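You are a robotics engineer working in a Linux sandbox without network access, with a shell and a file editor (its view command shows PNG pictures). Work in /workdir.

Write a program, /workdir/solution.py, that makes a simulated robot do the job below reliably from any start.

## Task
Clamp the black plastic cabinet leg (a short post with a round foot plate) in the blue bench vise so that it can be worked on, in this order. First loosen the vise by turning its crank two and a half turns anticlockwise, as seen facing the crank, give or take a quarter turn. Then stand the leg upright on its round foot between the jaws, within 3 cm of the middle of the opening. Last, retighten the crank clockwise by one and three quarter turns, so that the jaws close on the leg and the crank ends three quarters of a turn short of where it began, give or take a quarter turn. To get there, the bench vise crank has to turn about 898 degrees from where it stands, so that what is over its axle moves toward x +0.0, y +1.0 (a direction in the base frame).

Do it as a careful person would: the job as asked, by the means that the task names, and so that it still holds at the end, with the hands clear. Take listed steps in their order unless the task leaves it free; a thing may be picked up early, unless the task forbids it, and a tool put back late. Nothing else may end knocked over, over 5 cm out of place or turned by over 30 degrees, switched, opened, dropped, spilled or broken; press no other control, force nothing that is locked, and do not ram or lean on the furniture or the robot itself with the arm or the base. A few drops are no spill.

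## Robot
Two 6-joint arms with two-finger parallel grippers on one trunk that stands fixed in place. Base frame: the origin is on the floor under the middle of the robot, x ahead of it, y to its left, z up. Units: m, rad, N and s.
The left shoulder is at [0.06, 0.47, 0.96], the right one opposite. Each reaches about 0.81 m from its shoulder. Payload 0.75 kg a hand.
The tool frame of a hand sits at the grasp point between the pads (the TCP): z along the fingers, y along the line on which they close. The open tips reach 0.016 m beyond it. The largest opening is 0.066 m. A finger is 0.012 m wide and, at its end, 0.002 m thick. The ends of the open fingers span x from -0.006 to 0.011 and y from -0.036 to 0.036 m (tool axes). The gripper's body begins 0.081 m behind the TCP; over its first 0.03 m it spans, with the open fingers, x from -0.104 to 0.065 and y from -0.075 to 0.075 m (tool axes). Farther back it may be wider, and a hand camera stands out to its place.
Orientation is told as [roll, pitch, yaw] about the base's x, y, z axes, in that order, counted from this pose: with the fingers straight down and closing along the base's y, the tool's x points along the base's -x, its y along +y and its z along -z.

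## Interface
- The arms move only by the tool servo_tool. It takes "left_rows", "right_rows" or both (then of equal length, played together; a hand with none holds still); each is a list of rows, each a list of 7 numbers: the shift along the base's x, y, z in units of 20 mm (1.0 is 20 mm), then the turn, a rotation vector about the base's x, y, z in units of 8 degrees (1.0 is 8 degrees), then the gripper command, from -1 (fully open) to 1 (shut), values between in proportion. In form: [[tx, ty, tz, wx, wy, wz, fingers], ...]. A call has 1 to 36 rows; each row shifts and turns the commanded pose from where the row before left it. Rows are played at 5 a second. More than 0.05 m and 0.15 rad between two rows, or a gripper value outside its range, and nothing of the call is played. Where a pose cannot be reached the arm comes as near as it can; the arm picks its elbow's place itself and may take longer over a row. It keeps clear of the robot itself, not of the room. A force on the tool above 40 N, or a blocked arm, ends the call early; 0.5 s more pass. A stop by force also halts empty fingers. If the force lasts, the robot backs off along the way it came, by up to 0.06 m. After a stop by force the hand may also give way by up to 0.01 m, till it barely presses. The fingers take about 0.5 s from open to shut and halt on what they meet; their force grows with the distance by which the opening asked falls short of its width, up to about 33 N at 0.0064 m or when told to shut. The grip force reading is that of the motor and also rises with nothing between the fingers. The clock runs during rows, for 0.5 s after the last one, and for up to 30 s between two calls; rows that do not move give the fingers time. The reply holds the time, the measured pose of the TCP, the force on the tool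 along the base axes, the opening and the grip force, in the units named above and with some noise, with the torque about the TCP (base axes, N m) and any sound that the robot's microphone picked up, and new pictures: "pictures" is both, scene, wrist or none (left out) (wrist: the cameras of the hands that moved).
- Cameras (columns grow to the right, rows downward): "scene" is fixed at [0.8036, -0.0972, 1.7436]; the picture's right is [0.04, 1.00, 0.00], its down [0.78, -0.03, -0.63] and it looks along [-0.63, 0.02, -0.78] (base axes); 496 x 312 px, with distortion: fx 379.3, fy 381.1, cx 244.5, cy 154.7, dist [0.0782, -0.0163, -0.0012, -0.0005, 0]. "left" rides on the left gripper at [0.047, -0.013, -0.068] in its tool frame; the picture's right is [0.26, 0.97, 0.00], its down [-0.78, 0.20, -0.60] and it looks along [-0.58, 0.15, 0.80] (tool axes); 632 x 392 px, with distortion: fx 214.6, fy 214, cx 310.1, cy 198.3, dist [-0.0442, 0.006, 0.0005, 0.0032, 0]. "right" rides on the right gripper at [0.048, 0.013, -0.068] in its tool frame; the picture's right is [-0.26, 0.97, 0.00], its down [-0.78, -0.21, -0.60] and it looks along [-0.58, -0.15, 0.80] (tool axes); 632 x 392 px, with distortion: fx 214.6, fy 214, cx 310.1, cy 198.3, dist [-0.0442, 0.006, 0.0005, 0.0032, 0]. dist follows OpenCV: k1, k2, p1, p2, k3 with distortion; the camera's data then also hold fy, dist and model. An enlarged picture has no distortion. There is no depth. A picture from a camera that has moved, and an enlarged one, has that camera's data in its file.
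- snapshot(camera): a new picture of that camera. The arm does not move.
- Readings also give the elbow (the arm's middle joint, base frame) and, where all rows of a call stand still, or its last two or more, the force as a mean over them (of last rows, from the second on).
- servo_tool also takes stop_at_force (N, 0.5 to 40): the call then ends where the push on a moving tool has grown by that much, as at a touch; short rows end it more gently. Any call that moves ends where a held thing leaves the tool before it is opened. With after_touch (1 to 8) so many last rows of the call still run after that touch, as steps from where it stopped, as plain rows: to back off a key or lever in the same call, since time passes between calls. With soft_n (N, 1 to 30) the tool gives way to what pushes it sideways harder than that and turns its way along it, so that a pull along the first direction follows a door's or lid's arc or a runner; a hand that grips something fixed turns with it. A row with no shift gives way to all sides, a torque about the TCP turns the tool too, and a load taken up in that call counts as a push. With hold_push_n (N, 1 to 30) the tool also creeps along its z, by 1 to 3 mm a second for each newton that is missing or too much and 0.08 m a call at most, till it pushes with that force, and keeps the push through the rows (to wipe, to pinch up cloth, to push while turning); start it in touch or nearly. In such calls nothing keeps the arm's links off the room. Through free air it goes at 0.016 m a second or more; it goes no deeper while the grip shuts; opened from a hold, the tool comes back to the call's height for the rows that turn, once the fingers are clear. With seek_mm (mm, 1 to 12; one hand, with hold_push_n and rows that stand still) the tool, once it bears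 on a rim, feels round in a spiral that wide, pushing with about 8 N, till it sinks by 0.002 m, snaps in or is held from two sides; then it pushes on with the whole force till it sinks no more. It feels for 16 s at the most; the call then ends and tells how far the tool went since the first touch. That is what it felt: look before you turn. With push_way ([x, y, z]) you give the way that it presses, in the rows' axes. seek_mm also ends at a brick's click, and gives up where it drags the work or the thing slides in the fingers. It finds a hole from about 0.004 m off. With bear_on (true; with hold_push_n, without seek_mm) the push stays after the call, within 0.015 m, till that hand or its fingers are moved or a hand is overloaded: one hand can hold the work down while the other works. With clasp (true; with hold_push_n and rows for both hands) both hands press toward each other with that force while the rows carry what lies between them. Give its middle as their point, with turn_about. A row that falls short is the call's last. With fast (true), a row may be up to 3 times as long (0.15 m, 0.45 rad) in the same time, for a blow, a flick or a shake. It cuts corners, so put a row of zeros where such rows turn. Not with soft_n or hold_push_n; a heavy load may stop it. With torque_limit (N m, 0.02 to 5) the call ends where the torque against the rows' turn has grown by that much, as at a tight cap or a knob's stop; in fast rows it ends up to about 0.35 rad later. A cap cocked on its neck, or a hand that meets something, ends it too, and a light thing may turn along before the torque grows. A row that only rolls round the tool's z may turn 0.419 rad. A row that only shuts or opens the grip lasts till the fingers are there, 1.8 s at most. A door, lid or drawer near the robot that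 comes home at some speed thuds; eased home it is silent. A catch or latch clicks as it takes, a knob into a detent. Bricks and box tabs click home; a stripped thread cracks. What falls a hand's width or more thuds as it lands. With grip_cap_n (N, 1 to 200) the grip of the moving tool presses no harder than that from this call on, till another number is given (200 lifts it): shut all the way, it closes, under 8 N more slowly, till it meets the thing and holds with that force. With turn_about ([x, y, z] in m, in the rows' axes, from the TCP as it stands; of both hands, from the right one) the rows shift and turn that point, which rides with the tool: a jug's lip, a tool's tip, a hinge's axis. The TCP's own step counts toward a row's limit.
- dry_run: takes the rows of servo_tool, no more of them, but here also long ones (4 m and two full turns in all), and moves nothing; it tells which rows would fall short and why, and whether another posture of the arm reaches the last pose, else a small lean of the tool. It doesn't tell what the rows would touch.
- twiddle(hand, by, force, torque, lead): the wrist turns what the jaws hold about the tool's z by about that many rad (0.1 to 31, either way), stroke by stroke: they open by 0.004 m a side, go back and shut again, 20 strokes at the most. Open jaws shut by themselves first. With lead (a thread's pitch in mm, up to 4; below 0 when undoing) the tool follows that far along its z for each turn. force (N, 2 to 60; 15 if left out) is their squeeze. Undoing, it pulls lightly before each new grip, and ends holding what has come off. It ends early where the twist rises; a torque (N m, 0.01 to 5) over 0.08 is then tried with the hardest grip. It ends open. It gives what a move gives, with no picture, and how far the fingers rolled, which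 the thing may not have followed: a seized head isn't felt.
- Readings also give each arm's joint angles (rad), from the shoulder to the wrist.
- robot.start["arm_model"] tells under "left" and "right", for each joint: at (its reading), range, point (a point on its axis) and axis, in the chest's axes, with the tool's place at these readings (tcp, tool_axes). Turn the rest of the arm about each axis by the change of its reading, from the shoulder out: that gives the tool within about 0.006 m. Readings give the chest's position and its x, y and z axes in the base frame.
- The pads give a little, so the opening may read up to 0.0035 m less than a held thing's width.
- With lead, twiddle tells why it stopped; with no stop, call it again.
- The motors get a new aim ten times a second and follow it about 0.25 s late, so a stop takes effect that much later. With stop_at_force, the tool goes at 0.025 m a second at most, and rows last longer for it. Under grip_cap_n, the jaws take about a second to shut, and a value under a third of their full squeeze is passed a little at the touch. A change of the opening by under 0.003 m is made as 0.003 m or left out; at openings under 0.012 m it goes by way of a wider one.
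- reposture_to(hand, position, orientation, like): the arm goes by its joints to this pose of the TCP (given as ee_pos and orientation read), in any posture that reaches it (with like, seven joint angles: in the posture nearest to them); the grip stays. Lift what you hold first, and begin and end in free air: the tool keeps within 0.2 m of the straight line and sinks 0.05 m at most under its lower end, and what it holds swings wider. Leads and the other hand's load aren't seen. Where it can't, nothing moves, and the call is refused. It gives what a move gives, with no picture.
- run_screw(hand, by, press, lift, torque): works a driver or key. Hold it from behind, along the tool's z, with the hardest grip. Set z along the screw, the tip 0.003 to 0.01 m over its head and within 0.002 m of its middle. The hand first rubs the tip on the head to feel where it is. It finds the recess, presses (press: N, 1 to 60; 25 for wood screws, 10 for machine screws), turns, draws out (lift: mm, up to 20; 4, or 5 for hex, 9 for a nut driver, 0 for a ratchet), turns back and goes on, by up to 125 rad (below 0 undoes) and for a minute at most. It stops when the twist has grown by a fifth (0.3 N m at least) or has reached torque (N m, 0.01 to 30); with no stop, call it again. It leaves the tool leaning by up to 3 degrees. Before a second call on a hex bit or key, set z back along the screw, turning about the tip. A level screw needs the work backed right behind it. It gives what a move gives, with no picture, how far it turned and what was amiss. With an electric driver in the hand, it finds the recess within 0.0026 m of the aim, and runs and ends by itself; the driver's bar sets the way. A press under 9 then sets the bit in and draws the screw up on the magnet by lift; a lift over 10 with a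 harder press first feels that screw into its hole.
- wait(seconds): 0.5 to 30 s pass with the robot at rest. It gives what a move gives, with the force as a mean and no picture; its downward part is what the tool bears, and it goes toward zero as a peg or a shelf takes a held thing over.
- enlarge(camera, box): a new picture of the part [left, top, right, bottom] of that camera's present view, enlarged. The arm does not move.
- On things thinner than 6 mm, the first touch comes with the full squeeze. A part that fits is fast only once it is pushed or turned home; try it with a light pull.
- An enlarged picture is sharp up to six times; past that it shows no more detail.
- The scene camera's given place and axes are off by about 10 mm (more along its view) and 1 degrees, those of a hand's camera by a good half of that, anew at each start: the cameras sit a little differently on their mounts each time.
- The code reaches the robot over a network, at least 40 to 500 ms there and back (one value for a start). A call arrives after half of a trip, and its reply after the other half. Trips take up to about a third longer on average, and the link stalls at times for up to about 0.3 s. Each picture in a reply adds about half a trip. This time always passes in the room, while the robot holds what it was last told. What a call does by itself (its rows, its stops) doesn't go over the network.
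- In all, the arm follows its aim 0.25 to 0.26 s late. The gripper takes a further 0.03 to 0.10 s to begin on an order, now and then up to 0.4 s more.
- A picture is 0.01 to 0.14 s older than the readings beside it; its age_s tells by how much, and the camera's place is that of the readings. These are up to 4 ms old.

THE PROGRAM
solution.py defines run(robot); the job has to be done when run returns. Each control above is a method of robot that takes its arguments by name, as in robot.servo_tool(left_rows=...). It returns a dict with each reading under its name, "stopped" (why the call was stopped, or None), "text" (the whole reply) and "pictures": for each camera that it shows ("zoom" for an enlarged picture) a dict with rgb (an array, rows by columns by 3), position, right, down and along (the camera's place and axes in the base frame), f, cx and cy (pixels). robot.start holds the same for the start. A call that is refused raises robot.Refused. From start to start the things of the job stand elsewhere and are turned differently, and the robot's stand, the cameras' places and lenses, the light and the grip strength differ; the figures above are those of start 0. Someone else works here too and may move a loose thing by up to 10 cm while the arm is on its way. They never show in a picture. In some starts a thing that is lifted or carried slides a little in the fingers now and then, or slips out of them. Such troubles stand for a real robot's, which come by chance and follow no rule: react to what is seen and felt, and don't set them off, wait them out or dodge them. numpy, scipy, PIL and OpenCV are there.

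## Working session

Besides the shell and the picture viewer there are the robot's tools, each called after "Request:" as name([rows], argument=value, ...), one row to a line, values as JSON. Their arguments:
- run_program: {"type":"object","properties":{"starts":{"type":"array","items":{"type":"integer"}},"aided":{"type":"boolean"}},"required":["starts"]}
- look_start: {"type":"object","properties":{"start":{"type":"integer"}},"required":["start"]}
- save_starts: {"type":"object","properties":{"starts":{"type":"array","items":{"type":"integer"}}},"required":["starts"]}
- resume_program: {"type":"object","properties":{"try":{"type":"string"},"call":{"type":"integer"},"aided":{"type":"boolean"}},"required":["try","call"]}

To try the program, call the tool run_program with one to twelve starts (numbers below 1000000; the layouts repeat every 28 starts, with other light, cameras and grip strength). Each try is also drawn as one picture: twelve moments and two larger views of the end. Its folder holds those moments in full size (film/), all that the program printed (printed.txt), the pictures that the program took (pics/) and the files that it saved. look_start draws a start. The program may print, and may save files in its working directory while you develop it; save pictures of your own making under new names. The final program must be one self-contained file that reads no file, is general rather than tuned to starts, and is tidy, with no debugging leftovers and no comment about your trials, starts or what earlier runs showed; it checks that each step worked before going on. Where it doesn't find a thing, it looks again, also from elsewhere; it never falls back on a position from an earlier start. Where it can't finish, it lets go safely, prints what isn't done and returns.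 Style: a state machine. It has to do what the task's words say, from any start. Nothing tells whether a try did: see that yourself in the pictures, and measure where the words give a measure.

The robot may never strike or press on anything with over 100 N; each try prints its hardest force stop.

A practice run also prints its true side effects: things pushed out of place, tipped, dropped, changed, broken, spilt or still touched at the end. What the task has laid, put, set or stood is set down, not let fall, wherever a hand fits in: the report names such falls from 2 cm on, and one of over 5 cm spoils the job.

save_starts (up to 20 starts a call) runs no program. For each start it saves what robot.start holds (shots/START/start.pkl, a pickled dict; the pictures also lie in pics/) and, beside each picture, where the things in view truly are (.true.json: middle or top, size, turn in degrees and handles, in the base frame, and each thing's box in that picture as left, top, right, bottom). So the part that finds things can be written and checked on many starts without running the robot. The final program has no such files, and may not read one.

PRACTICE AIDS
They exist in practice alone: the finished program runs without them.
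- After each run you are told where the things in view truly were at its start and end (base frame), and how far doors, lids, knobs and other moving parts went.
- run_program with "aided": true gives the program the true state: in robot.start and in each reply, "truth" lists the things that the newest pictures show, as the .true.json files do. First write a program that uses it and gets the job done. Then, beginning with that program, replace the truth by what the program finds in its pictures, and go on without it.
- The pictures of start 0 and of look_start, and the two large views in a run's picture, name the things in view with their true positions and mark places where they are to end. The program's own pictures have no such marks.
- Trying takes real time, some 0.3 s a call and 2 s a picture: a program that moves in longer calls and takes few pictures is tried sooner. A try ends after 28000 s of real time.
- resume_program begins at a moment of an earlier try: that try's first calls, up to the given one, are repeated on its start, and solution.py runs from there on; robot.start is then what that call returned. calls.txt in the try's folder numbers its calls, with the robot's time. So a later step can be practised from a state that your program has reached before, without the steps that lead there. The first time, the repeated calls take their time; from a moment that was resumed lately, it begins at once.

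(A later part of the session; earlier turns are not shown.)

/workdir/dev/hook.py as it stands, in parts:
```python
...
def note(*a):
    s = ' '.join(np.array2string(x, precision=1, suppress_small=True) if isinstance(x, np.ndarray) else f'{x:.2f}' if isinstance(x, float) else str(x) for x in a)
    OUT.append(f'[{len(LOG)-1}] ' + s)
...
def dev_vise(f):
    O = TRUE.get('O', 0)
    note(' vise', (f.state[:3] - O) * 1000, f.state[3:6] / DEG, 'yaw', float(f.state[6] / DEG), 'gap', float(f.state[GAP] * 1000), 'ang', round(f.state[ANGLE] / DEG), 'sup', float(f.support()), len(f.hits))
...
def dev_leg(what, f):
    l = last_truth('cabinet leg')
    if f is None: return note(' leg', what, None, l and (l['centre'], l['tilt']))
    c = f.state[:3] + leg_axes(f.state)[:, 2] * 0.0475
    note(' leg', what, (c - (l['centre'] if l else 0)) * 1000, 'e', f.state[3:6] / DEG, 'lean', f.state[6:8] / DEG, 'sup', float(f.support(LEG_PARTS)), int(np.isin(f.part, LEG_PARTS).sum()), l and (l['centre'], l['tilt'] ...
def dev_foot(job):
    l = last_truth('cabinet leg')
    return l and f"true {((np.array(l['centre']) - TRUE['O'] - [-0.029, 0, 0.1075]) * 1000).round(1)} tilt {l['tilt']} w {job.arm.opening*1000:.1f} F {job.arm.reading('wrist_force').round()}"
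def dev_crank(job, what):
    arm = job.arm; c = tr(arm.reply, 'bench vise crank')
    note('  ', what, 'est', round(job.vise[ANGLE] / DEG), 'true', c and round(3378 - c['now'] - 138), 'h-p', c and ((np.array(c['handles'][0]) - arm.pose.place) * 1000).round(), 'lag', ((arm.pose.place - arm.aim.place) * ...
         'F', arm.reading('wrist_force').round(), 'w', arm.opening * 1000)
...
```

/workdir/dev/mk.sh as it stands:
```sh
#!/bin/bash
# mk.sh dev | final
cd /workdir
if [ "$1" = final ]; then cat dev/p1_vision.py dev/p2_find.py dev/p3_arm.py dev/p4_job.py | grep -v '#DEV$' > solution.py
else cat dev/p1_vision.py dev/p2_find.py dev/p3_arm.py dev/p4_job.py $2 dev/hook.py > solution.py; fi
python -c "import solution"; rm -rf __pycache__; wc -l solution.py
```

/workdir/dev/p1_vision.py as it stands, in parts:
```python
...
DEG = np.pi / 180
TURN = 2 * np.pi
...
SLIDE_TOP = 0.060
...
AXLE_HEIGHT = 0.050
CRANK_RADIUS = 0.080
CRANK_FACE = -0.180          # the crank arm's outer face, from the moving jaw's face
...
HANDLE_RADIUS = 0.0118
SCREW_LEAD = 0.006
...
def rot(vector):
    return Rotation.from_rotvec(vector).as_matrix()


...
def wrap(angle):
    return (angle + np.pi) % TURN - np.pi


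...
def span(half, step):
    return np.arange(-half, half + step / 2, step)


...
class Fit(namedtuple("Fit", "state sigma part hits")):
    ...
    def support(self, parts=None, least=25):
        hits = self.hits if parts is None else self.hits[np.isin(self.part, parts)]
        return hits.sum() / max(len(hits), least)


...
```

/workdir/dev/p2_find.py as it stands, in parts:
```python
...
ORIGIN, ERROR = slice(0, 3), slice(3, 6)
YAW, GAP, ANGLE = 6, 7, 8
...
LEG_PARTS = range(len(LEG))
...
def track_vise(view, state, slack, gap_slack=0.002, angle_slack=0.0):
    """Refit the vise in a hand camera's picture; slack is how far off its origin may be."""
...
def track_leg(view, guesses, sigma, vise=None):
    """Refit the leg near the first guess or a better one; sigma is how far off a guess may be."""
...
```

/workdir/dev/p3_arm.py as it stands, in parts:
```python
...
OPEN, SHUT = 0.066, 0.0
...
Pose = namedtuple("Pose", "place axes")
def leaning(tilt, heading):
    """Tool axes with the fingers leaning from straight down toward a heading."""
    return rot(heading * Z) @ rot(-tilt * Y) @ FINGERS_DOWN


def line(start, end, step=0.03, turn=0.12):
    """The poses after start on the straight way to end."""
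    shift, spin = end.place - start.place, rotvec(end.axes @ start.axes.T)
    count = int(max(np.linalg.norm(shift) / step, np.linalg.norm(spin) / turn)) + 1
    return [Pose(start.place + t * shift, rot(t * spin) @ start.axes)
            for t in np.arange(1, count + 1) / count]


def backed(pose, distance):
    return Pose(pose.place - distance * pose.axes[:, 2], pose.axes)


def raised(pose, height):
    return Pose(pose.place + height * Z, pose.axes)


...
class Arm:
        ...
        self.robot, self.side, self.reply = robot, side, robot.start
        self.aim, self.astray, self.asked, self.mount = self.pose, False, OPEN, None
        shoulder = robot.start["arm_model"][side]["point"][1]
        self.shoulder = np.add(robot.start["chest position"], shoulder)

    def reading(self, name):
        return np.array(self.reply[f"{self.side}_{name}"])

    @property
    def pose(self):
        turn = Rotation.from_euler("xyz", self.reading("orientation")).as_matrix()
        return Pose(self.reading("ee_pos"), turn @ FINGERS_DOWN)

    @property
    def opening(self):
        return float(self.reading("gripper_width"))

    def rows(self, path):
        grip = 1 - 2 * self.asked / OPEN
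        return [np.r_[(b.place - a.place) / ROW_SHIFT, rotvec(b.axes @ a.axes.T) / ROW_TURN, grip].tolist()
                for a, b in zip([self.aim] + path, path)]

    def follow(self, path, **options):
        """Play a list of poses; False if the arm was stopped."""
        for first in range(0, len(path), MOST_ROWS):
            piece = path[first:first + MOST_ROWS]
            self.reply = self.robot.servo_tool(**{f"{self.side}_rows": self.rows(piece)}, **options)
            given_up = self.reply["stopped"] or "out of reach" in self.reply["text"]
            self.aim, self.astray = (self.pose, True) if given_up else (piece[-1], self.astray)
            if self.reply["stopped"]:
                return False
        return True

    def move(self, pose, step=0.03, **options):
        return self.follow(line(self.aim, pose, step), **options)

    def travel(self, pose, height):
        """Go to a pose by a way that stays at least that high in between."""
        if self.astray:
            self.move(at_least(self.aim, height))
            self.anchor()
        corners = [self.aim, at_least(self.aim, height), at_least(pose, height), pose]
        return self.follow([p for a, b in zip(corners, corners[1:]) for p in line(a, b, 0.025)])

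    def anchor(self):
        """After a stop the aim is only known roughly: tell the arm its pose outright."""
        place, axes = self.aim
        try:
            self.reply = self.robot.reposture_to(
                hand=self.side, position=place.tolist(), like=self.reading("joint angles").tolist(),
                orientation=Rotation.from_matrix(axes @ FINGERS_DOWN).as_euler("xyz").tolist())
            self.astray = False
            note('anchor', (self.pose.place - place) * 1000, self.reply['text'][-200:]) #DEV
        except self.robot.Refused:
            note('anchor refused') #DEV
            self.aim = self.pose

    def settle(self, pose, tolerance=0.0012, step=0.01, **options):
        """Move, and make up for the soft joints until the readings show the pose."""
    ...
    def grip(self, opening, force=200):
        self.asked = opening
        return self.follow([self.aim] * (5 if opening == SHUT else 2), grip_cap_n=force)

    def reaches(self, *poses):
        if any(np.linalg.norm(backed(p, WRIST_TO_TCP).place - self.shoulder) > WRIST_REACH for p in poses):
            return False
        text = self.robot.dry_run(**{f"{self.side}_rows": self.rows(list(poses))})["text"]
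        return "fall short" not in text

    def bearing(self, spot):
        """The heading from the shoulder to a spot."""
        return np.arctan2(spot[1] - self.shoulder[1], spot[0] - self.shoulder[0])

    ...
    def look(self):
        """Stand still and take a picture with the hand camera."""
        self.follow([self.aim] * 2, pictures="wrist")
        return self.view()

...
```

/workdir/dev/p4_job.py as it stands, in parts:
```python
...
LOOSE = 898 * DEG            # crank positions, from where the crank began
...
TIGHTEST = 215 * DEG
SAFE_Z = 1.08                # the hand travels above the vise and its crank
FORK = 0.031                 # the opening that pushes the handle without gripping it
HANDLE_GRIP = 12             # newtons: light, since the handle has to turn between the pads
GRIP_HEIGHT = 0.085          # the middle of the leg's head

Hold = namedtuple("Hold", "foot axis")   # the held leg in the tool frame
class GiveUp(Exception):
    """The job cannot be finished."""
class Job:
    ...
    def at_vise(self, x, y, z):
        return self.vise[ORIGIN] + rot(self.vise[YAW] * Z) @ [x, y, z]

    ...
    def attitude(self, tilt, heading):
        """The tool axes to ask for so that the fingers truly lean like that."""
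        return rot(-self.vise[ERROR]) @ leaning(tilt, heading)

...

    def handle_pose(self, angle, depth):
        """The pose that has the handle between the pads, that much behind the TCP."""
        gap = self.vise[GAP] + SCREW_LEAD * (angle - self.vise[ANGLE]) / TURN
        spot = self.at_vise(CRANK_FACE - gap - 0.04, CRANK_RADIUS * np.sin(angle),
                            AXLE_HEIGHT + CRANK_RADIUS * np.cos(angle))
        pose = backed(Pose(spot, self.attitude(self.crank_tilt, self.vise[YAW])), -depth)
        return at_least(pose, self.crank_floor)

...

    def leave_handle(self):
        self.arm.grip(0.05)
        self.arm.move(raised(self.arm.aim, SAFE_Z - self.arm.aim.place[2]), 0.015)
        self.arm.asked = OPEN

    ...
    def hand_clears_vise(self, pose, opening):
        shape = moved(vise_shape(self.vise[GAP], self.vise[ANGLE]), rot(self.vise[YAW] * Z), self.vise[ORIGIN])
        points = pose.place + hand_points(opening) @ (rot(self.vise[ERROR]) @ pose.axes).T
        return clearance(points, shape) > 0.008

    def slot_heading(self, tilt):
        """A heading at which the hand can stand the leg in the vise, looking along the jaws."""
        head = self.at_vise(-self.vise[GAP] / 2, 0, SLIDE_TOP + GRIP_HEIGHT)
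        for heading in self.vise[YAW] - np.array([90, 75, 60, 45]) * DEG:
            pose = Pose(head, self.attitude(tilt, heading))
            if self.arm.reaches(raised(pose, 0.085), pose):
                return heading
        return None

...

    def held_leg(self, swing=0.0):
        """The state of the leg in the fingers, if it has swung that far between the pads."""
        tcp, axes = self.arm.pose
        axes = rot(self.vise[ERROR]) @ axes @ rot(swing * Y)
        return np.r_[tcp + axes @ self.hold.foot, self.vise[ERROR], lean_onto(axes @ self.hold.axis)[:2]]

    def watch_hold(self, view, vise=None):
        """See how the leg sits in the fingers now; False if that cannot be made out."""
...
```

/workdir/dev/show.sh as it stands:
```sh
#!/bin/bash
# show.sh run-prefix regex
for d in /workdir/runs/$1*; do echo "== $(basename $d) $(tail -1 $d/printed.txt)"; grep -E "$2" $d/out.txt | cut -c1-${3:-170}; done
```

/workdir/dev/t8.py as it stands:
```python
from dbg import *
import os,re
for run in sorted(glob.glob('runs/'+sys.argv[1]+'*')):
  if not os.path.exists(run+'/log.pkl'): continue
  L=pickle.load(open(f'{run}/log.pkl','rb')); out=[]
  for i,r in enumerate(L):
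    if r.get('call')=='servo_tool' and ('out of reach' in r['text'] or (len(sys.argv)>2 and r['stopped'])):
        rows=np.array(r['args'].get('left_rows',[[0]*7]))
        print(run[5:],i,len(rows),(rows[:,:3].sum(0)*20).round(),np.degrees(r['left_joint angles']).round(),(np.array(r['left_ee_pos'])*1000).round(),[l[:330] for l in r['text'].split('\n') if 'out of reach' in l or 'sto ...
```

```bash
cd /workdir; grep -E "grip est|side|fork|!!|way" runs/013_start6/out.txt | cut -c1-140 | head -48; python dev/t8.py 013_start6 1 | grep stopped | cut -c1-230
```

```text
[21] crank way 0.01 35.00 0.86
[27]    grip est -139 true -140 h-p [-6. 11.  7.] lag [-2. -2.  2.] F [ 2. -4.  1.] w 20.40
[28]    side est -53 true -50 h-p [-6. 10. -9.] lag [  2. -12.   6.] F [  6. -28.   4.] w 23.70
[29] !! ["left hand out of reach, approached as far as the arm can: row 1 (row 1: the arm can't take that pose from this posture; short by 0
[31]    fork est 62 true 62 h-p [ 6.  4. -2.] lag [-2.  7. -3.] F [  3. -23.   0.] w 33.30
[34]    grip est 62 true 64 h-p [ 9.  3. -1.] lag [-2.  6. -3.] F [  6. -24.  -6.] w 33.30
[53] crank way 0.01 28.00 0.86
[59]    grip est 63 true 61 h-p [4. 8. 5.] lag [-2. -3. -4.] F [  1. -10.  -6.] w 19.20
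[60]    side est 134 true 130 h-p [-2. 10. 22.] lag [-3.  6. -3.] F [-9. 14.  3.] w 17.40
[63]    fork est 224 true 219 h-p [ -7.  15. -10.] lag [ 1.  8. -7.] F [ 1. 16. -4.] w 32.10
[66]    grip est 224 true 219 h-p [-11.  10.   8.] lag [ 0.  0. -2.] F [0. 6. 4.] w 20.10
[67]    side est 305 true 309 h-p [-10.   9.  -9.] lag [  2. -14.   4.] F [  6. -32.   8.] w 23.70
[68] !! ["left hand out of reach, approached as far as the arm can: row 1 (row 1: the arm can't take that pose from this posture; short by 0
[70]    fork est 423 true 423 h-p [ 2.  3. -2.] lag [-2.  8. -4.] F [  5. -26.  -0.] w 33.60
[73]    grip est 423 true 426 h-p [ 4.  2. -1.] lag [-2.  7. -4.] F [  5. -25.  -5.] w 34.80
[95] crank way 0.01 28.00 0.86
[101]    grip est 421 true 421 h-p [8. 9. 4.] lag [-1. -2. -4.] F [  2. -10.  -6.] w 19.20
[102]    side est 495 true 491 h-p [ 3. 10. 21.] lag [-3.  5. -2.] F [-8. 11.  4.] w 17.70
[105] !! ["stopped in row 8 (left hand): the force on the tool passed its limit at 40 N (the readings are from after the stop) (hand on the 
[130] crank way 0.01 28.00 0.86
[136]    fork est 584 true 578 h-p [ -8.  14. -10.] lag [-0.  8. -8.] F [-1. 14. -4.] w 31.50
[139]    grip est 584 true 578 h-p [-14.  10.   6.] lag [ 0.  0. -0.] F [-0.  3.  1.] w 20.10
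[140]    side est 660 true 665 h-p [-13.   7. -13.] lag [  3. -17.   5.] F [  8. -28.   4.] w 24.90
[141] !! ["left hand out of reach, approached as far as the arm can: row 1 (row 1: the arm can't take that pose from this posture; short by 
[143]    grip est 660 true 665 h-p [-9.  1. 16.] lag [-5.  7.  0.] F [  0. -21.  10.] w 35.70
[144] !! ["left hand out of reach, approached as far as the arm can: row 1 (row 1: the arm can't take that pose from this posture; short by 
[162] crank way 0.01 28.00 0.86
[168]    fork est 760 true 760 h-p [0. 3. 9.] lag [ 0. -2. -2.] F [  0. -13.   4.] w 31.50
[239] crank way 0.01 28.00 0.86
[245]    fork est 674 true 679 h-p [-4. 16. 22.] lag [-1.  6. -4.] F [-1. 14. -1.] w 31.20
[248]    grip est 674 true 678 h-p [-2.  9. 14.] lag [ -0.   3. -11.] F [ 0. -1. -1.] w 18.60
[249]    side est 601 true 601 h-p [-3.  8. 29.] lag [ -6. -19.   4.] F [ -0. -31.  -3.] w 18.30
[252]    grip est 601 true 602 h-p [-3. 10.  9.] lag [-1. -2. -8.] F [  3. -13.  -5.] w 18.90
[253]    side est 586 true 584 h-p [-3.  9. 13.] lag [-6. -6.  1.] F [-8. -8.  6.] w 19.20
[256] !! ["stopped in row 7 (left hand): the force on the tool passed its limit at 51 N (the readings are from after the stop) (hand on the 
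[281] crank way 0.01 28.00 0.86
[287]    fork est 492 true 487 h-p [-4.  5.  0.] lag [ 0. -4. -2.] F [  4. -16.  -7.] w 31.50
[290]    grip est 492 true 486 h-p [-9. 10. 18.] lag [-1. -1. -0.] F [-3. -6.  4.] w 17.70
[291]    side est 402 true 407 h-p [-5.  8. 10.] lag [-3.  2. -9.] F [  5.   3. -17.] w 18.90
[294]    fork est 315 true 323 h-p [-8. 17. 28.] lag [-1.  7. -5.] F [-1. 15. -1.] w 31.50
[297]    grip est 315 true 322 h-p [-8.  9. 17.] lag [  1.   3. -11.] F [ 0. -5.  1.] w 17.40
[298] !! ['stopped in row 8 (left hand): the held thing left the tool; the commanded pose is now the measured one']
[317] crank way 0.01 28.00 0.86
[323]    grip est 289 true 292 h-p [-4.  9.  8.] lag [-0. -2. -4.] F [ 2. -7. -0.] w 18.90
[324]    side est 249 true 244 h-p [-3.  9. 23.] lag [ -7. -23.  12.] F [ -4. -34.  13.] w 18.90
[327]    grip est 249 true 242 h-p [-4. 10.  1.] lag [  0.  -0. -10.] F [  5.  -9. -10.] w 20.40
[328]    side est 223 true 220 h-p [-5. 10.  6.] lag [-5. -3.  2.] F [-9. -5.  9.] w 20.10
[331] !! ["stopped in row 6 (left hand): the force on the tool passed its limit at 57 N (the readings are from after the stop) (hand on the 
013_start6 105 12 [   4. -123.   13.] [ 92.  -3.   0. 145. -42.  49. 125.] [153. 249. 852.] ["stopped in row 8 (left hand): the force on the tool passed its limit at 40 N (the readings are from after the stop) (hand on the robot's
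013_start6 256 12 [ -4. 125.  12.] [ 91.  -0.   0. 142. -43.  47. 122.] [156. 225. 851.] ["stopped in row 7 (left hand): the force on the tool passed its limit at 51 N (the readings are from after the stop) (hand on the robot's bo
013_start6 298 11 [   7.    5. -128.] [ 88.   0.   0. 126. -37.  58. 110.] [171. 165. 912.] ['stopped in row 8 (left hand): the held thing left the tool; the commanded pose is now the measured one']
013_start6 331 11 [ -3. 120.  12.] [ 89.  -1.   0. 143. -44.  45. 121.] [163. 226. 851.] ["stopped in row 6 (left hand): the force on the tool passed its limit at 57 N (the readings are from after the stop) (hand on the robot's bo
013_start6 369 2 [ 0.  1. 10.] [ 87. -30.   0. 154. -36.  60. 106.] [168. 321. 909.] ['stopped in row 2 (left hand): the force on the tool passed its limit at 40 N (the readings are from after the stop); the commanded pose is now 
```

```bash
cd /workdir; cp dev/p4_job.py dev/p4_old.txt; python - <<'E'
import re
s=open('dev/p3_arm.py').read()
s=s.replace('''            given_up = self.reply["stopped"] or "out of reach" in self.reply["text"]
            self.aim, self.astray = (self.pose, True) if given_up else (piece[-1], self.astray)
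            if self.reply["stopped"]:
                return False
''','''            if self.reply["stopped"]:
                self.aim, self.astray = self.pose, True
                return False
            self.aim, self.astray = piece[-1], self.astray or "out of reach" in self.reply["text"]
''')
open('dev/p3_arm.py','w').write(s)
s=open('dev/p4_job.py').read()
a=s.index('    def handle_pose('); b=s.index('    def leave_handle(')
s=s[:a]+'''    def handle_pose(self, angle, shift=np.zeros(3)):
        """The pose that has the handle between the pads. At the bottom of the circle only
        the fingertips reach it, since the robot's deck may lie just below."""
        gap = self.vise[GAP] + SCREW_LEAD * (angle - self.vise[ANGLE]) / TURN
        height = max(CRANK_RADIUS * np.cos(angle) - 0.003, 0.010 - CRANK_RADIUS)
        spot = np.array([CRANK_FACE - gap - 0.04, CRANK_RADIUS * np.sin(angle), AXLE_HEIGHT + height])
        return Pose(self.at_vise(*spot + shift), self.attitude(self.crank_tilt, self.vise[YAW]))

    def note_angle(self, angle):
        self.vise[GAP] += SCREW_LEAD * (angle - self.vise[ANGLE]) / TURN
        self.vise[ANGLE] = angle

    def holds_handle(self):
        return 0.012 < self.arm.opening < 0.028

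    def take_handle(self):
        """Choose a lean that the arm can keep all round the circle, and grip the handle."""
        circle = self.first_angle + LOOSE + np.arange(-24, 1) * 15 * DEG
        for self.crank_tilt in np.array([35, 42, 28]) * DEG:
            if self.arm.reaches(*[self.handle_pose(angle) for angle in circle]):
                break
        note('crank way', float(self.crank_tilt / DEG)) #DEV
        arm, pose = self.arm, self.handle_pose(self.vise[ANGLE])
        arm.asked = OPEN
        arrived = arm.travel(raised(pose, 0.04), SAFE_Z) and arm.move(raised(pose, arm.sag), 0.01)
        return arrived and arm.grip(SHUT, HANDLE_GRIP) and self.holds_handle()

    def grip_handle(self):
        """Take a fresh grip, since the handle rolls between the pads as the crank turns."""
        arm = self.arm
        pose = raised(self.handle_pose(self.vise[ANGLE]), arm.sag)
        arm.asked = FORK + 0.004
        return arm.follow(line(arm.aim, pose, 0.01) + [pose]) and arm.grip(SHUT, HANDLE_GRIP) and self.holds_handle()

    def turn_crank(self, target):
        """Turn stroke by stroke: over the top and the bottom the loose fingers push the handle,
        and at the sides they grip it."""
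        idle = 0
        while idle < 3:
            angle = self.vise[ANGLE]
            way, left = np.sign(target - angle), abs(target - angle)
            if left < 6 * DEG:
                return True
            past_upright = way * wrap(2 * angle) / 2
            if -50 * DEG < past_upright < 35 * DEG:
                done = self.push_stroke(way * min(STROKE, left, 52 * DEG - past_upright))
            else:
                done = self.grip_handle() and self.grip_stroke(way * min(STROKE, left + 4 * DEG))
            if not done:
                break
            idle = idle + 1 if way * (self.vise[ANGLE] - angle) < 4 * DEG else 0
        return False

    def arc(self, step, shift):
        angles = self.vise[ANGLE] + step * np.linspace(0, 1, 5)[1:]
        return [self.handle_pose(angle, shift + self.arm.sag * Z) for angle in angles]

    def from_axle(self):
        """The TCP's y and z from the crank's axle."""
        return ((self.arm.pose.place - self.at_vise(0, 0, AXLE_HEIGHT)) @ rot(self.vise[YAW] * Z))[1:]

    def push_stroke(self, step):
        angle = self.vise[ANGLE]
        side, play = np.sign(step * np.cos(angle)), FORK / 2 - HANDLE_RADIUS
        path = self.arc(step, side * (play + 0.006) * Y)
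        self.arm.asked = FORK
        done = self.arm.follow(path)
        self.feel_angle(angle + step / 2, self.from_axle() - [side * play, 0], np.inf)
        dev_crank(self, 'fork') #DEV
        return done

    def grip_stroke(self, step):
        angle, start = self.vise[ANGLE], self.from_axle()
        roll = -0.7 * HANDLE_RADIUS * step * np.sign(np.sin(angle))
        done = self.arm.follow(self.arc(step, roll * Z))
        y, z = self.from_axle()
        self.feel_angle(angle + step / 2, [y, CRANK_RADIUS * np.cos(angle) + z - start[1] - roll], 0.005)
        dev_crank(self, 'side') #DEV
        return done and self.holds_handle()

    def feel_angle(self, near, handle, z_sigma):
        """Note the crank angle that best suits the handle's y and z as the hand tells them."""
        angles = near + span(25, 0.5) * DEG
        misses = (CRANK_RADIUS * np.c_[np.sin(angles), np.cos(angles)] - handle) / [0.003, z_sigma]
        self.note_angle(angles[np.linalg.norm(misses, axis=1).argmin()])

    def snug_crank(self):
        """Turn on in small steps until the jaws press on the leg and the handle stops following."""
        arm, angle = self.arm, self.vise[ANGLE]
        if not self.grip_handle():
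            return False
        free = arm.follow([self.handle_pose(angle - k * 6 * DEG) for k in (1, 2, 3)])
        angle -= 18 * DEG
        while free and angle > self.first_angle + TIGHTEST:
            angle -= 7 * DEG
            before = arm.pose.place
            free = arm.move(self.handle_pose(angle), 0.006)
            free = free and np.linalg.norm(arm.pose.place - before) > 0.65 * 7 * DEG * CRANK_RADIUS
            dev_crank(self, 'snug') #DEV
        self.note_angle(angle + 10 * DEG)
        return self.holds_handle()

'''+s[b:]
s=s.replace("HANDLE_GRIP = 12             # newtons: light, since the handle has to turn between the pads","HANDLE_GRIP = 20             # newtons: moderate, since the handle has to turn between the pads\nSTROKE = 32 * DEG")
a=s.index('    def slot_heading('); b=s.index('    def held_leg(')
s=s[:a]+'''    def slot_heading(self):
        """A heading at which the hand can stand the leg in the vise, flats toward the jaws."""
        head = self.at_vise(-self.vise[GAP] / 2, 0, SLIDE_TOP + GRIP_HEIGHT)
        for heading in self.vise[YAW] - np.array([90, 45]) * DEG:
            pose = Pose(head, self.attitude(self.tilt, heading))
            if self.arm.reaches(raised(pose, 0.085), pose):
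                return heading
        return None

    def grasp_pose(self, heading):
        return Pose(self.leg[ORIGIN] + GRIP_HEIGHT * Z, rot(-self.leg[ERROR]) @ leaning(self.tilt, heading))

    def can_grasp(self, headings):
        poses = [self.grasp_pose(heading) for heading in headings]
        way = [backed(poses[0], 0.11), backed(poses[0], 0.05)] + poses + [raised(p, 0.025) for p in poses]
        return all(self.hand_clears_vise(p, OPEN) for p in way) and self.arm.reaches(*way)

    def plan_grasp(self):
        """Choose the steepest lean and a heading for taking the leg by its head, if possible
        with room to turn the hand round it."""
        for room in ([0, -FACET / 2, FACET / 2], [0]):
            for self.tilt in np.arange(20, 61, 5) * DEG:
                for heading in self.arm.bearing(self.leg) + np.array([0, -15, 15, -30, 30, -45, -60]) * DEG:
                    if self.can_grasp(heading + np.array(room)):
                        self.heading = self.slot_heading()
                        if self.heading is None:
                            break
                        return heading, len(room) > 1
        raise GiveUp("the leg is out of reach")

    def approach_leg(self, heading, distances):
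        """Come nearer picture by picture; False if the leg is no longer there."""
        for distance in distances:
            view = self.arm.look()
            vise = track_vise(view, self.vise, 0.008)
            dev_vise(vise) #DEV
            fit = track_leg(view, [self.leg], [0.008, 0.008, 0.004] + [DEG] * 3 + [0, 0],
                            vise.state if vise.support() > 0.5 else self.vise)
            dev_leg('near', fit) #DEV
            if fit.support(LEG_PARTS) < 0.55:
                return False
            self.leg = fit.state
            self.arm.settle(backed(self.grasp_pose(heading), distance), 0.002)
        return True

    def narrowest_heading(self, heading):
        """The leg is not quite round, and across its corners it would jam the jaws early.
        Three trial grips tell the heading at which the pads lie on its flats."""
        turns, widths = np.array([0, 1, -1]) * FACET / 3, []
        for turn in turns:
            self.arm.settle(self.grasp_pose(heading + turn), 0.002)
            self.arm.grip(SHUT)
            widths.append(self.arm.opening)
            self.arm.grip(OPEN)
        best = np.angle(-np.exp(1j * turns * TURN / FACET) @ widths) * FACET / TURN
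        note('widths', np.array(widths) * 1000, float(best / DEG)) #DEV
        return heading + best

    def pick_leg(self):
        arm = self.arm
        heading, roomy = self.plan_grasp()
        note('grasp', round(self.tilt / DEG), round(heading / DEG), round(self.heading / DEG), roomy) #DEV
        arm.travel(backed(self.grasp_pose(heading), 0.11), SAFE_Z)
        there = self.approach_leg(heading, (0.045, 0, 0))
        if there and roomy:
            heading = self.narrowest_heading(heading)
            arm.settle(self.grasp_pose(heading), 0.002)
            there = self.approach_leg(heading, [0])
        if not there:
            arm.move(backed(arm.aim, 0.05))
            return self.find_leg
        tcp, axes = arm.pose
        axes = rot(self.leg[ERROR]) @ axes
        self.hold = Hold((self.leg[ORIGIN] - tcp) @ axes, Z @ axes)
        arm.grip(SHUT)
        arm.move(raised(arm.aim, 0.025), 0.007)
        if self.watch_hold(arm.look(), self.vise):
            return self.place_leg
        return self.lost_leg

'''+s[b:]
s=s.replace("GRIP_HEIGHT = 0.085 ","FACET = 45 * DEG             # the turn from one flat of the leg to the next\nGRIP_HEIGHT = 0.085 ")
open('dev/p4_job.py','w').write(s)
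s=open('dev/p3_arm.py').read()
s=s.replace('''    def rows(self, path):''','''    @property
    def sag(self):
        """How far the hand hangs below its aim."""
        return np.clip(self.aim.place[2] - self.pose.place[2], 0, 0.014)

    def rows(self, path):''')
open('dev/p3_arm.py','w').write(s)
s=open('dev/hook.py').read()
s=s.replace("tilt {l['tilt']} w","tilt {l['tilt']} yaw {l['yaw']%45} w")
open('dev/hook.py','w').write(s)
E
sed -i "/note('anchor', /s/, self.reply\['text'\]\[-200:\]//" dev/p3_arm.py; dev/mk.sh dev
```

```text
1133 solution.py
```

Request:
run_program(starts=[6,17,27,12], aided=true)

```text
start 6: the program ran to its end; ended at 489 s after 328 calls; force stops 6, the hardest at 56 N; side effects: none; picture: runs/014_start6/film.png
truly, at the start (base frame, m): bench vise crank middle [0.213, 0.222, 0.899], turned to 3378.0 degrees (shut 0.0, open 4200.0); cabinet leg middle [0.372, 0.054, 0.927], turned -15.0 degrees; bench vise throat top [0.38, 0.25, 0.94], turned -90.0 degrees; staple gun lever middle [0.392, -0.325, 1.006], turned to -0.0 degrees (shut 0.0, open 19.0); bench vise jaw middle [0.356, 0.25, 0.953], slid to 0.0563 (shut 0.0, open 0.07); staple gun middle [0.39, -0.34, 0.932], turned -98.0 degrees; brad nailer trigger middle [0.52, -0.678, 0.91], slid to -0.0 (shut 0.0, open 0.008); brad nailer middle [0.549, -0.692, 0.91], turned -90.0 degrees; stud finder switch middle [0.613, -0.365, 0.916], slid to 0.0 (shut 0.0, open 0.014); brad box middle [0.64, -0.54, 0.894], turned -100.0 degrees; stud finder middle [0.64, -0.37, 0.896], turned -100.0 degrees
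truly, at the end (base frame, m): bench vise crank middle [0.209, 0.291, 0.92], turned to 3136.0 degrees (shut 0.0, open 4200.0); cabinet leg middle [0.406, 0.253, 0.988], turned -67.0 degrees; bench vise jaw middle [0.352, 0.25, 0.953], slid to 0.0523 (shut 0.0, open 0.07); staple gun lever middle [0.392, -0.325, 1.006], turned to -0.0 degrees (shut 0.0, open 19.0); staple gun middle [0.39, -0.34, 0.932], turned -98.0 degrees; brad nailer trigger middle [0.52, -0.678, 0.91], slid to -0.0 (shut 0.0, open 0.008); brad nailer middle [0.549, -0.692, 0.91], turned -90.0 degrees; stud finder switch middle [0.613, -0.365, 0.916], slid to 0.0 (shut 0.0, open 0.014); pine door blank middle [0.77, 0.28, 0.907], turned -92.0 degrees; laser measure switch middle [0.563, -0.051, 0.912], slid to 0.0 (shut 0.0, open 0.014); white door blank middle [0.77, 0.28, 0.889], turned -86.0 degrees; brad box middle [0.64, -0.54, 0.894], turned -100.0 degrees; stud finder middle [0.64, -0.37, 0.896], turned -100.0 degrees; laser measure measure key middle [0.588, -0.075, 0.911], slid to -0.0 (shut 0.0, open 0.003)
truly, parts that move: bench vise crank turns from 0 (shut) to 4200 (open) degrees: 3378 at the start, 2473.5 to 3379.9 on the way, 3136 at the end; staple gun lever turns from 0 (shut) to 19 (open) degrees: -0 at the start, -0 to -0 on the way, -0 at the end; bench vise jaw slides from 0 (shut) to 70 (open) mm: 56.3 at the start, 41.2 to 56.3 on the way, 52.3 at the end; brad nailer trigger slides from 0 (shut) to 8 (open) mm: -0 at the start, -0 to -0 on the way, -0 at the end; stud finder switch slides from 0 (shut) to 14 (open) mm: 0 at the start, 0 to 0 on the way, 0 at the end; laser measure switch slides from 0 (shut) to 14 (open) mm: 0 at the start, 0 to 0 on the way, 0 at the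 end; laser measure measure key slides from 0 (shut) to 3 (open) mm: -0 at the start, -0 to -0 on the way, -0 at the end; line laser switch slides from 0 (shut) to 14 (open) mm: -0 at the start, -0 to -0 on the way, -0 at the end
Done: the leg is clamped upright in the vise.

start 17: the program ran to its end; ended at 465 s after 276 calls; force stops 1, the hardest at 40 N; side effects: none; picture: runs/014_start17/film.png
truly, at the start (base frame, m): bench vise crank middle [0.363, 0.172, 0.899], turned to 3378.0 degrees (shut 0.0, open 4200.0); cabinet leg middle [0.525, -0.064, 0.927], turned 86.0 degrees; bench vise throat top [0.53, 0.2, 0.94], turned -90.0 degrees; bench vise jaw middle [0.506, 0.2, 0.953], slid to 0.0563 (shut 0.0, open 0.07); staple gun lever middle [0.542, -0.375, 1.006], turned to -0.0 degrees (shut 0.0, open 19.0); staple gun middle [0.54, -0.39, 0.932], turned -98.0 degrees
truly, at the end (base frame, m): bench vise crank middle [0.359, 0.241, 0.921], turned to 3137.8 degrees (shut 0.0, open 4200.0); cabinet leg middle [0.556, 0.202, 0.988], turned 67.0 degrees; bench vise throat top [0.53, 0.2, 0.94], turned -90.0 degrees; bench vise jaw middle [0.502, 0.2, 0.953], slid to 0.0523 (shut 0.0, open 0.07); staple gun lever middle [0.542, -0.375, 1.006], turned to -0.0 degrees (shut 0.0, open 19.0); staple gun middle [0.54, -0.39, 0.932], turned -98.0 degrees; pine door blank middle [0.92, 0.23, 0.907], turned -92.0 degrees; white door blank middle [0.92, 0.23, 0.889], turned -86.0 degrees
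truly, parts that move: bench vise crank turns from 0 (shut) to 4200 (open) degrees: 3378 at the start, 2474.1 to 3380.9 on the way, 3137.8 at the end; bench vise jaw slides from 0 (shut) to 70 (open) mm: 56.3 at the start, 41.2 to 56.3 on the way, 52.3 at the end; staple gun lever turns from 0 (shut) to 19 (open) degrees: -0 at the start, -0 to -0 on the way, -0 at the end; hinge borer quill slides from 0 (shut) to 60 (open) mm: -0 at the start, -0 to -0 on the way, -0 at the end; line laser switch slides from 0 (shut) to 14 (open) mm: -0 at the start, -0 to -0 on the way, -0 at the end; laser measure switch slides from 0 (shut) to 14 (open) mm: 0 at the start, 0 to 0 on the way, 0 at the end; laser measure measure key slides from 0 (shut) to 3 (open) mm: -0 at the start, -0 to -0 on the way, -0 at the end; stud finder switch slides from 0 (shut) to 14 (open) mm: 0 at the start, 0 to 0 on the way, 0 at the end
Done: the leg is clamped upright in the vise.

start 27: the program ran to its end; ended at 569 s after 342 calls; force stops 7, the hardest at 40 N; side effects: none; picture: runs/014_start27/film.png
truly, at the start (base frame, m): bench vise crank middle [0.313, 0.222, 0.899], turned to 3378.0 degrees (shut 0.0, open 4200.0); cabinet leg middle [0.48, 0.139, 0.927], turned -5.0 degrees; bench vise throat top [0.48, 0.25, 0.94], turned -90.0 degrees; staple gun lever middle [0.492, -0.325, 1.006], turned to -0.0 degrees (shut 0.0, open 19.0); bench vise jaw middle [0.456, 0.25, 0.953], slid to 0.0563 (shut 0.0, open 0.07); staple gun middle [0.49, -0.34, 0.932], turned -98.0 degrees
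truly, at the end (base frame, m): bench vise crank middle [0.309, 0.29, 0.92], turned to 3135.6 degrees (shut 0.0, open 4200.0); cabinet leg middle [0.506, 0.253, 0.988], turned -23.0 degrees; bench vise throat top [0.48, 0.25, 0.94], turned -90.0 degrees; bench vise jaw middle [0.452, 0.25, 0.953], slid to 0.0523 (shut 0.0, open 0.07); staple gun lever middle [0.492, -0.325, 1.006], turned to -0.0 degrees (shut 0.0, open 19.0); staple gun middle [0.49, -0.34, 0.932], turned -98.0 degrees
truly, parts that move: bench vise crank turns from 0 (shut) to 4200 (open) degrees: 3378 at the start, 2472.7 to 3384.3 on the way, 3135.6 at the end; staple gun lever turns from 0 (shut) to 19 (open) degrees: -0 at the start, -0 to -0 on the way, -0 at the end; bench vise jaw slides from 0 (shut) to 70 (open) mm: 56.3 at the start, 41.2 to 56.4 on the way, 52.3 at the end; laser measure switch slides from 0 (shut) to 14 (open) mm: 0 at the start, 0 to 0 on the way, 0 at the end; laser measure measure key slides from 0 (shut) to 3 (open) mm: -0 at the start, -0 to -0 on the way, -0 at the end; line laser switch slides from 0 (shut) to 14 (open) mm: -0 at the start, -0 to -0 on the way, -0 at the end
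Not finished: read_crank keeps failing.

start 12: the program ran to its end; ended at 441 s after 255 calls; force stops 2, the hardest at 40 N; side effects: none; picture: runs/014_start12/film.png
truly, at the start (base frame, m): bench vise crank middle [0.313, 0.222, 0.899], turned to 3378.0 degrees (shut 0.0, open 4200.0); cabinet leg middle [0.483, 0.106, 0.927], turned 7.0 degrees; bench vise throat top [0.48, 0.25, 0.94], turned -90.0 degrees; staple gun lever middle [0.492, -0.325, 1.006], turned to -0.0 degrees (shut 0.0, open 19.0); staple gun middle [0.49, -0.34, 0.932], turned -98.0 degrees; bench vise jaw middle [0.456, 0.25, 0.953], slid to 0.0563 (shut 0.0, open 0.07); hinge borer feed lever middle [0.648, 0.605, 1.224], turned to -0.0 degrees (shut 0.0, open 60.0); hinge borer switch middle [0.664, 0.7, 1.143], slid to -0.0 (shut 0.0, open 0.014); hinge borer quill middle [0.73, 0.68, 1.105], slid to -0.0 (shut 0.0, open 0.06)
truly, at the end (base frame, m): bench vise crank middle [0.309, 0.29, 0.919], turned to 3134.6 degrees (shut 0.0, open 4200.0); cabinet leg middle [0.506, 0.254, 0.988], turned -23.0 degrees; bench vise throat top [0.48, 0.25, 0.94], turned -90.0 degrees; bench vise jaw middle [0.452, 0.25, 0.953], slid to 0.0522 (shut 0.0, open 0.07); staple gun lever middle [0.492, -0.325, 1.006], turned to -0.0 degrees (shut 0.0, open 19.0); staple gun middle [0.49, -0.34, 0.932], turned -98.0 degrees; pine door blank middle [0.87, 0.28, 0.907], turned -92.0 degrees; white door blank middle [0.87, 0.28, 0.889], turned -86.0 degrees
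truly, parts that move: bench vise crank turns from 0 (shut) to 4200 (open) degrees: 3378 at the start, 2483.8 to 3378 on the way, 3134.6 at the end; staple gun lever turns from 0 (shut) to 19 (open) degrees: -0 at the start, -0 to -0 on the way, -0 at the end; bench vise jaw slides from 0 (shut) to 70 (open) mm: 56.3 at the start, 41.4 to 56.3 on the way, 52.2 at the end; hinge borer feed lever turns from 0 (shut) to 60 (open) degrees: -0 at the start, -0 to -0 on the way, -0 at the end; hinge borer switch slides from 0 (shut) to 14 (open) mm: -0 at the start, -0 to -0 on the way, -0 at the end; hinge borer quill slides from 0 (shut) to 60 (open) mm: -0 at the start, -0 to -0 on the way, -0 at the end; laser measure switch slides from 0 (shut) to 14 (open) mm: 0 at the start, 0 to 0 on the way, 0 at the end; laser measure measure key slides from 0 (shut) to 3 (open) mm: -0 at the start, -0 to -0 on the way, -0 at the end
Done: the leg is clamped upright in the vise.
```

```bash
cd /workdir; dev/show.sh 014 'widths|grasp|down|!!' 150; grep -E "side|fork|snug|!!|crank" runs/014_start17/out.txt | cut -c1-110 | head -42
```

```text
== 014_start12 Done: the leg is clamped upright in the vise.
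[103] grasp 20 -40 -86 True
[120] widths [38.4 38.4 36. ] -15.00
[149] down [0.7 3.1 0.2] [-0.2  0.1] true [1.5 3.  0.5] tilt 0 yaw 22.0 w 36.0 F [1. 1. 5.]
[180] !! ['stopped in row 4 (left hand): the force on the tool passed its limit at 40 N (the readings are from after the stop); the commanded pose is 
[227] !! ['stopped in row 4 (left hand): the force on the tool passed its limit at 40 N (the readings are from after the stop); the commanded pose is 
== 014_start17 Done: the leg is clamped upright in the vise.
[110] grasp 55 -49 -90 True
[129] widths [37.4 36.4 36.2] -21.38
[166] down [2.  2.1 0.2] [-0.2 -0.4] true [1.5 2.  0.5] tilt 0 yaw 23.0 w 35.8 F [ 6. -2.  2.]
[199] !! ['stopped in row 4 (left hand): the force on the tool passed its limit at 40 N (the readings are from after the stop); the commanded pose is 
== 014_start27 Not finished: read_crank keeps failing.
[21] !! ['stopped in row 4 (left hand): the held thing left the tool; the commanded pose is now the measured one']
[64] !! ['stopped in row 4 (left hand): the held thing left the tool; the commanded pose is now the measured one']
[105] !! ['stopped in row 4 (left hand): the held thing left the tool; the commanded pose is now the measured one']
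[119] !! ['stopped in row 4 (left hand): the force on the tool passed its limit at 40 N (the readings are from after the stop); the commanded pose is 
[152] grasp 20 -83 -86 True
[176] widths [38.1 35.8 38.4] 14.24
[207] down [0.4 3.4 0.8] [0.2 0.2] true [1.5 3.  0.5] tilt 0 yaw 23.0 w 35.8 F [12. -2. 14.]
[234] !! ['stopped in row 4 (left hand): the force on the tool passed its limit at 40 N (the readings are from after the stop); the commanded pose is 
[251] !! ['stopped in row 4 (left hand): the force on the tool passed its limit at 40 N (the readings are from after the stop); the commanded pose is 
[271] !! ['stopped in row 4 (left hand): the force on the tool passed its limit at 40 N (the readings are from after the stop); the commanded pose is 
[300] !! ['stopped in row 4 (left hand): the force on the tool passed its limit at 40 N (the readings are from after the stop); the commanded pose is 
[317] !! ['stopped in row 4 (left hand): the force on the tool passed its limit at 40 N (the readings are from after the stop); the commanded pose is 
[340] !! ['stopped in row 2 (left hand): the force on the tool passed its limit at 40 N (the readings are from after the stop); the commanded pose is 
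== 014_start6 Done: the leg is clamped upright in the vise.
[95] grasp 20 -53 -88 True
[124] widths [38.4 36.3 37.8] 17.01
[159] down [2.8 2.7 0.5] [-0.2 -0.3] true [2.5 3.  0.5] tilt 0 yaw 23.0 w 36.0 F [ 5. -1.  5.]
[189] !! ['stopped in row 4 (left hand): the force on the tool passed its limit at 41 N (the readings are from after the stop); the commanded pose is 
[210] !! ['stopped in row 3 (left hand): the force on the tool passed its limit at 56 N (the readings are from after the stop); the commanded pose is 
[235] !! ['stopped in row 4 (left hand): the force on the tool passed its limit at 40 N (the readings are from after the stop); the commanded pose is 
[267] !! ['stopped in row 4 (left hand): the force on the tool passed its limit at 47 N (the readings are from after the stop); the commanded pose is 
[287] !! ['stopped in row 4 (left hand): the force on the tool passed its limit at 44 N (the readings are from after the stop); the commanded pose is 
[312] !! ['stopped in row 2 (left hand): the force on the tool passed its limit at 40 N (the readings are from after the stop); the commanded pose is 
[5] STATE read_crank
[8] crank -140 0.48 0.18
[9] crank way 35.00
[15]    side est -121 true -121 h-p [ 1.  3. -1.] lag [ -4.   6. -20.] F [  5.  -2. -20.] w 22.00
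[18]    side est -102 true -103 h-p [ 2.  4. -8.] lag [ -4.  -0. -23.] F [  6. -10. -21.] w 23.60
[21]    side est -89 true -89 h-p [ -0.   4. -15.] lag [ -3.  -7. -16.] F [  9. -17. -15.] w 23.90
[24]    side est -74 true -71 h-p [ -0.   3. -18.] lag [ -3. -10.  -2.] F [ 10. -24.  -2.] w 22.30
[27]    side est -51 true -47 h-p [-1.  3.  1.] lag [-2. -7. -9.] F [ 10. -22.  -3.] w 21.10
[30]    side est -24 true -21 h-p [-2.  3.  2.] lag [-2. -5. -8.] F [ 10. -21.  -3.] w 20.20
[31]    fork est 9 true 9 h-p [-2. -2. -3.] lag [-1. -5. -3.] F [  6. -17.   4.] w 31.70
[32]    fork est 42 true 43 h-p [-2. -2. -2.] lag [-2. -4. -1.] F [  6. -16.   3.] w 31.70
[35]    side est 69 true 70 h-p [-1.  3.  4.] lag [-1. -3.  8.] F [-1. -9.  8.] w 19.60
[38]    side est 94 true 95 h-p [-0.  4.  7.] lag [-3. -1.  7.] F [-5. -3. 11.] w 20.20
[41]    side est 118 true 117 h-p [-1.  4. 10.] lag [-2.  4.  4.] F [-7.  6.  8.] w 18.50
[44]    side est 140 true 138 h-p [-1.  5. 13.] lag [-1. 12.  0.] F [-3. 17.  2.] w 19.10
[45]    fork est 163 true 159 h-p [-3. 11.  1.] lag [-1. 19. -7.] F [-3. 23. -8.] w 32.20
[46]    fork est 191 true 189 h-p [ -2.   9. -16.] lag [-1. 11. -1.] F [-5. 17.  0.] w 31.70
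[47]    fork est 218 true 215 h-p [-5.  9. -5.] lag [ 2. 12. -2.] F [-3. 18. -1.] w 31.70
[50]    side est 239 true 237 h-p [-0.  4. -1.] lag [ -3.   6. -25.] F [  6.  -4. -25.] w 21.40
[53]    side est 256 true 254 h-p [ -1.   4. -11.] lag [ -1.   1. -22.] F [ 11. -13. -22.] w 23.20
[56]    side est 266 true 265 h-p [ -1.   3. -18.] lag [ -1.  -6. -17.] F [ 10. -18. -18.] w 23.80
[59]    side est 280 true 281 h-p [ -3.   4. -18.] lag [-1. -9. -7.] F [  9. -20.  -9.] w 23.40
[62]    side est 300 true 303 h-p [-3.  3. -8.] lag [-0. -9. -5.] F [ 11. -23.  -4.] w 23.40
[65]    side est 324 true 327 h-p [-2.  4.  0.] lag [-0. -8. -7.] F [  8. -22.  -2.] w 20.90
[66]    fork est 356 true 357 h-p [-3. -1. -3.] lag [-0. -5. -2.] F [  3. -18.   4.] w 31.50
[67]    fork est 390 true 390 h-p [-3. -2. -1.] lag [-1. -4. -1.] F [  5. -16.   4.] w 31.30
[68]    fork est 415 true 414 h-p [-2. -2. -1.] lag [-1. -4. -0.] F [  5. -16.   2.] w 31.50
[71]    side est 442 true 442 h-p [-1.  3.  6.] lag [-1. -2.  7.] F [-4. -6. 11.] w 20.00
[74]    side est 468 true 466 h-p [-2.  4. 10.] lag [-1.  2.  4.] F [-9.  1.  9.] w 18.40
[77]    side est 491 true 488 h-p [-2.  4. 14.] lag [-1. 10.  2.] F [-8. 12.  6.] w 18.50
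[78]    fork est 516 true 513 h-p [-4. 10.  1.] lag [ 0. 15. -3.] F [-5. 18.  1.] w 31.30
[79]    fork est 544 true 542 h-p [ -4.   8. -13.] lag [ 1. 11. -1.] F [-4. 17.  0.] w 31.10
[80]    fork est 572 true 569 h-p [-6.  9. -4.] lag [ 3. 11. -0.] F [-5. 19.  2.] w 31.30
[81]    fork est 586 true 583 h-p [-6.  8. -3.] lag [ 3. 11. -4.] F [-3. 18. -2.] w 31.10
[84]    side est 607 true 606 h-p [-0.  4.  1.] lag [ -3.   3. -29.] F [  9. -14. -28.] w 20.50
[87]    side est 623 true 622 h-p [ -2.   4. -14.] lag [ -1.  -3. -18.] F [ 10. -16. -18.] w 23.80
[90]    side est 638 true 638 h-p [ -3.   4. -16.] lag [ -0.  -9. -10.] F [  9. -21.  -9.] w 23.60
[93]    side est 655 true 657 h-p [ -4.   3. -14.] lag [  1. -11.  -3.] F [ 12. -22.  -7.] w 22.70
[96]    side est 680 true 683 h-p [-4.  3. -2.] lag [ 1. -6. -4.] F [  5. -17.  -2.] w 21.40
[97]    fork est 713 true 713 h-p [-5. -2.  0.] lag [ 2. -5. -3.] F [  4. -18.   3.] w 32.00
[98]    fork est 747 true 747 h-p [-4. -3. -1.] lag [ 2. -3. -1.] F [  4. -17.   2.] w 32.00
[99]    fork est 762 true 762 h-p [-4. -2. -2.] lag [ 1. -3. -0.] F [  5. -17.   3.] w 32.00
```

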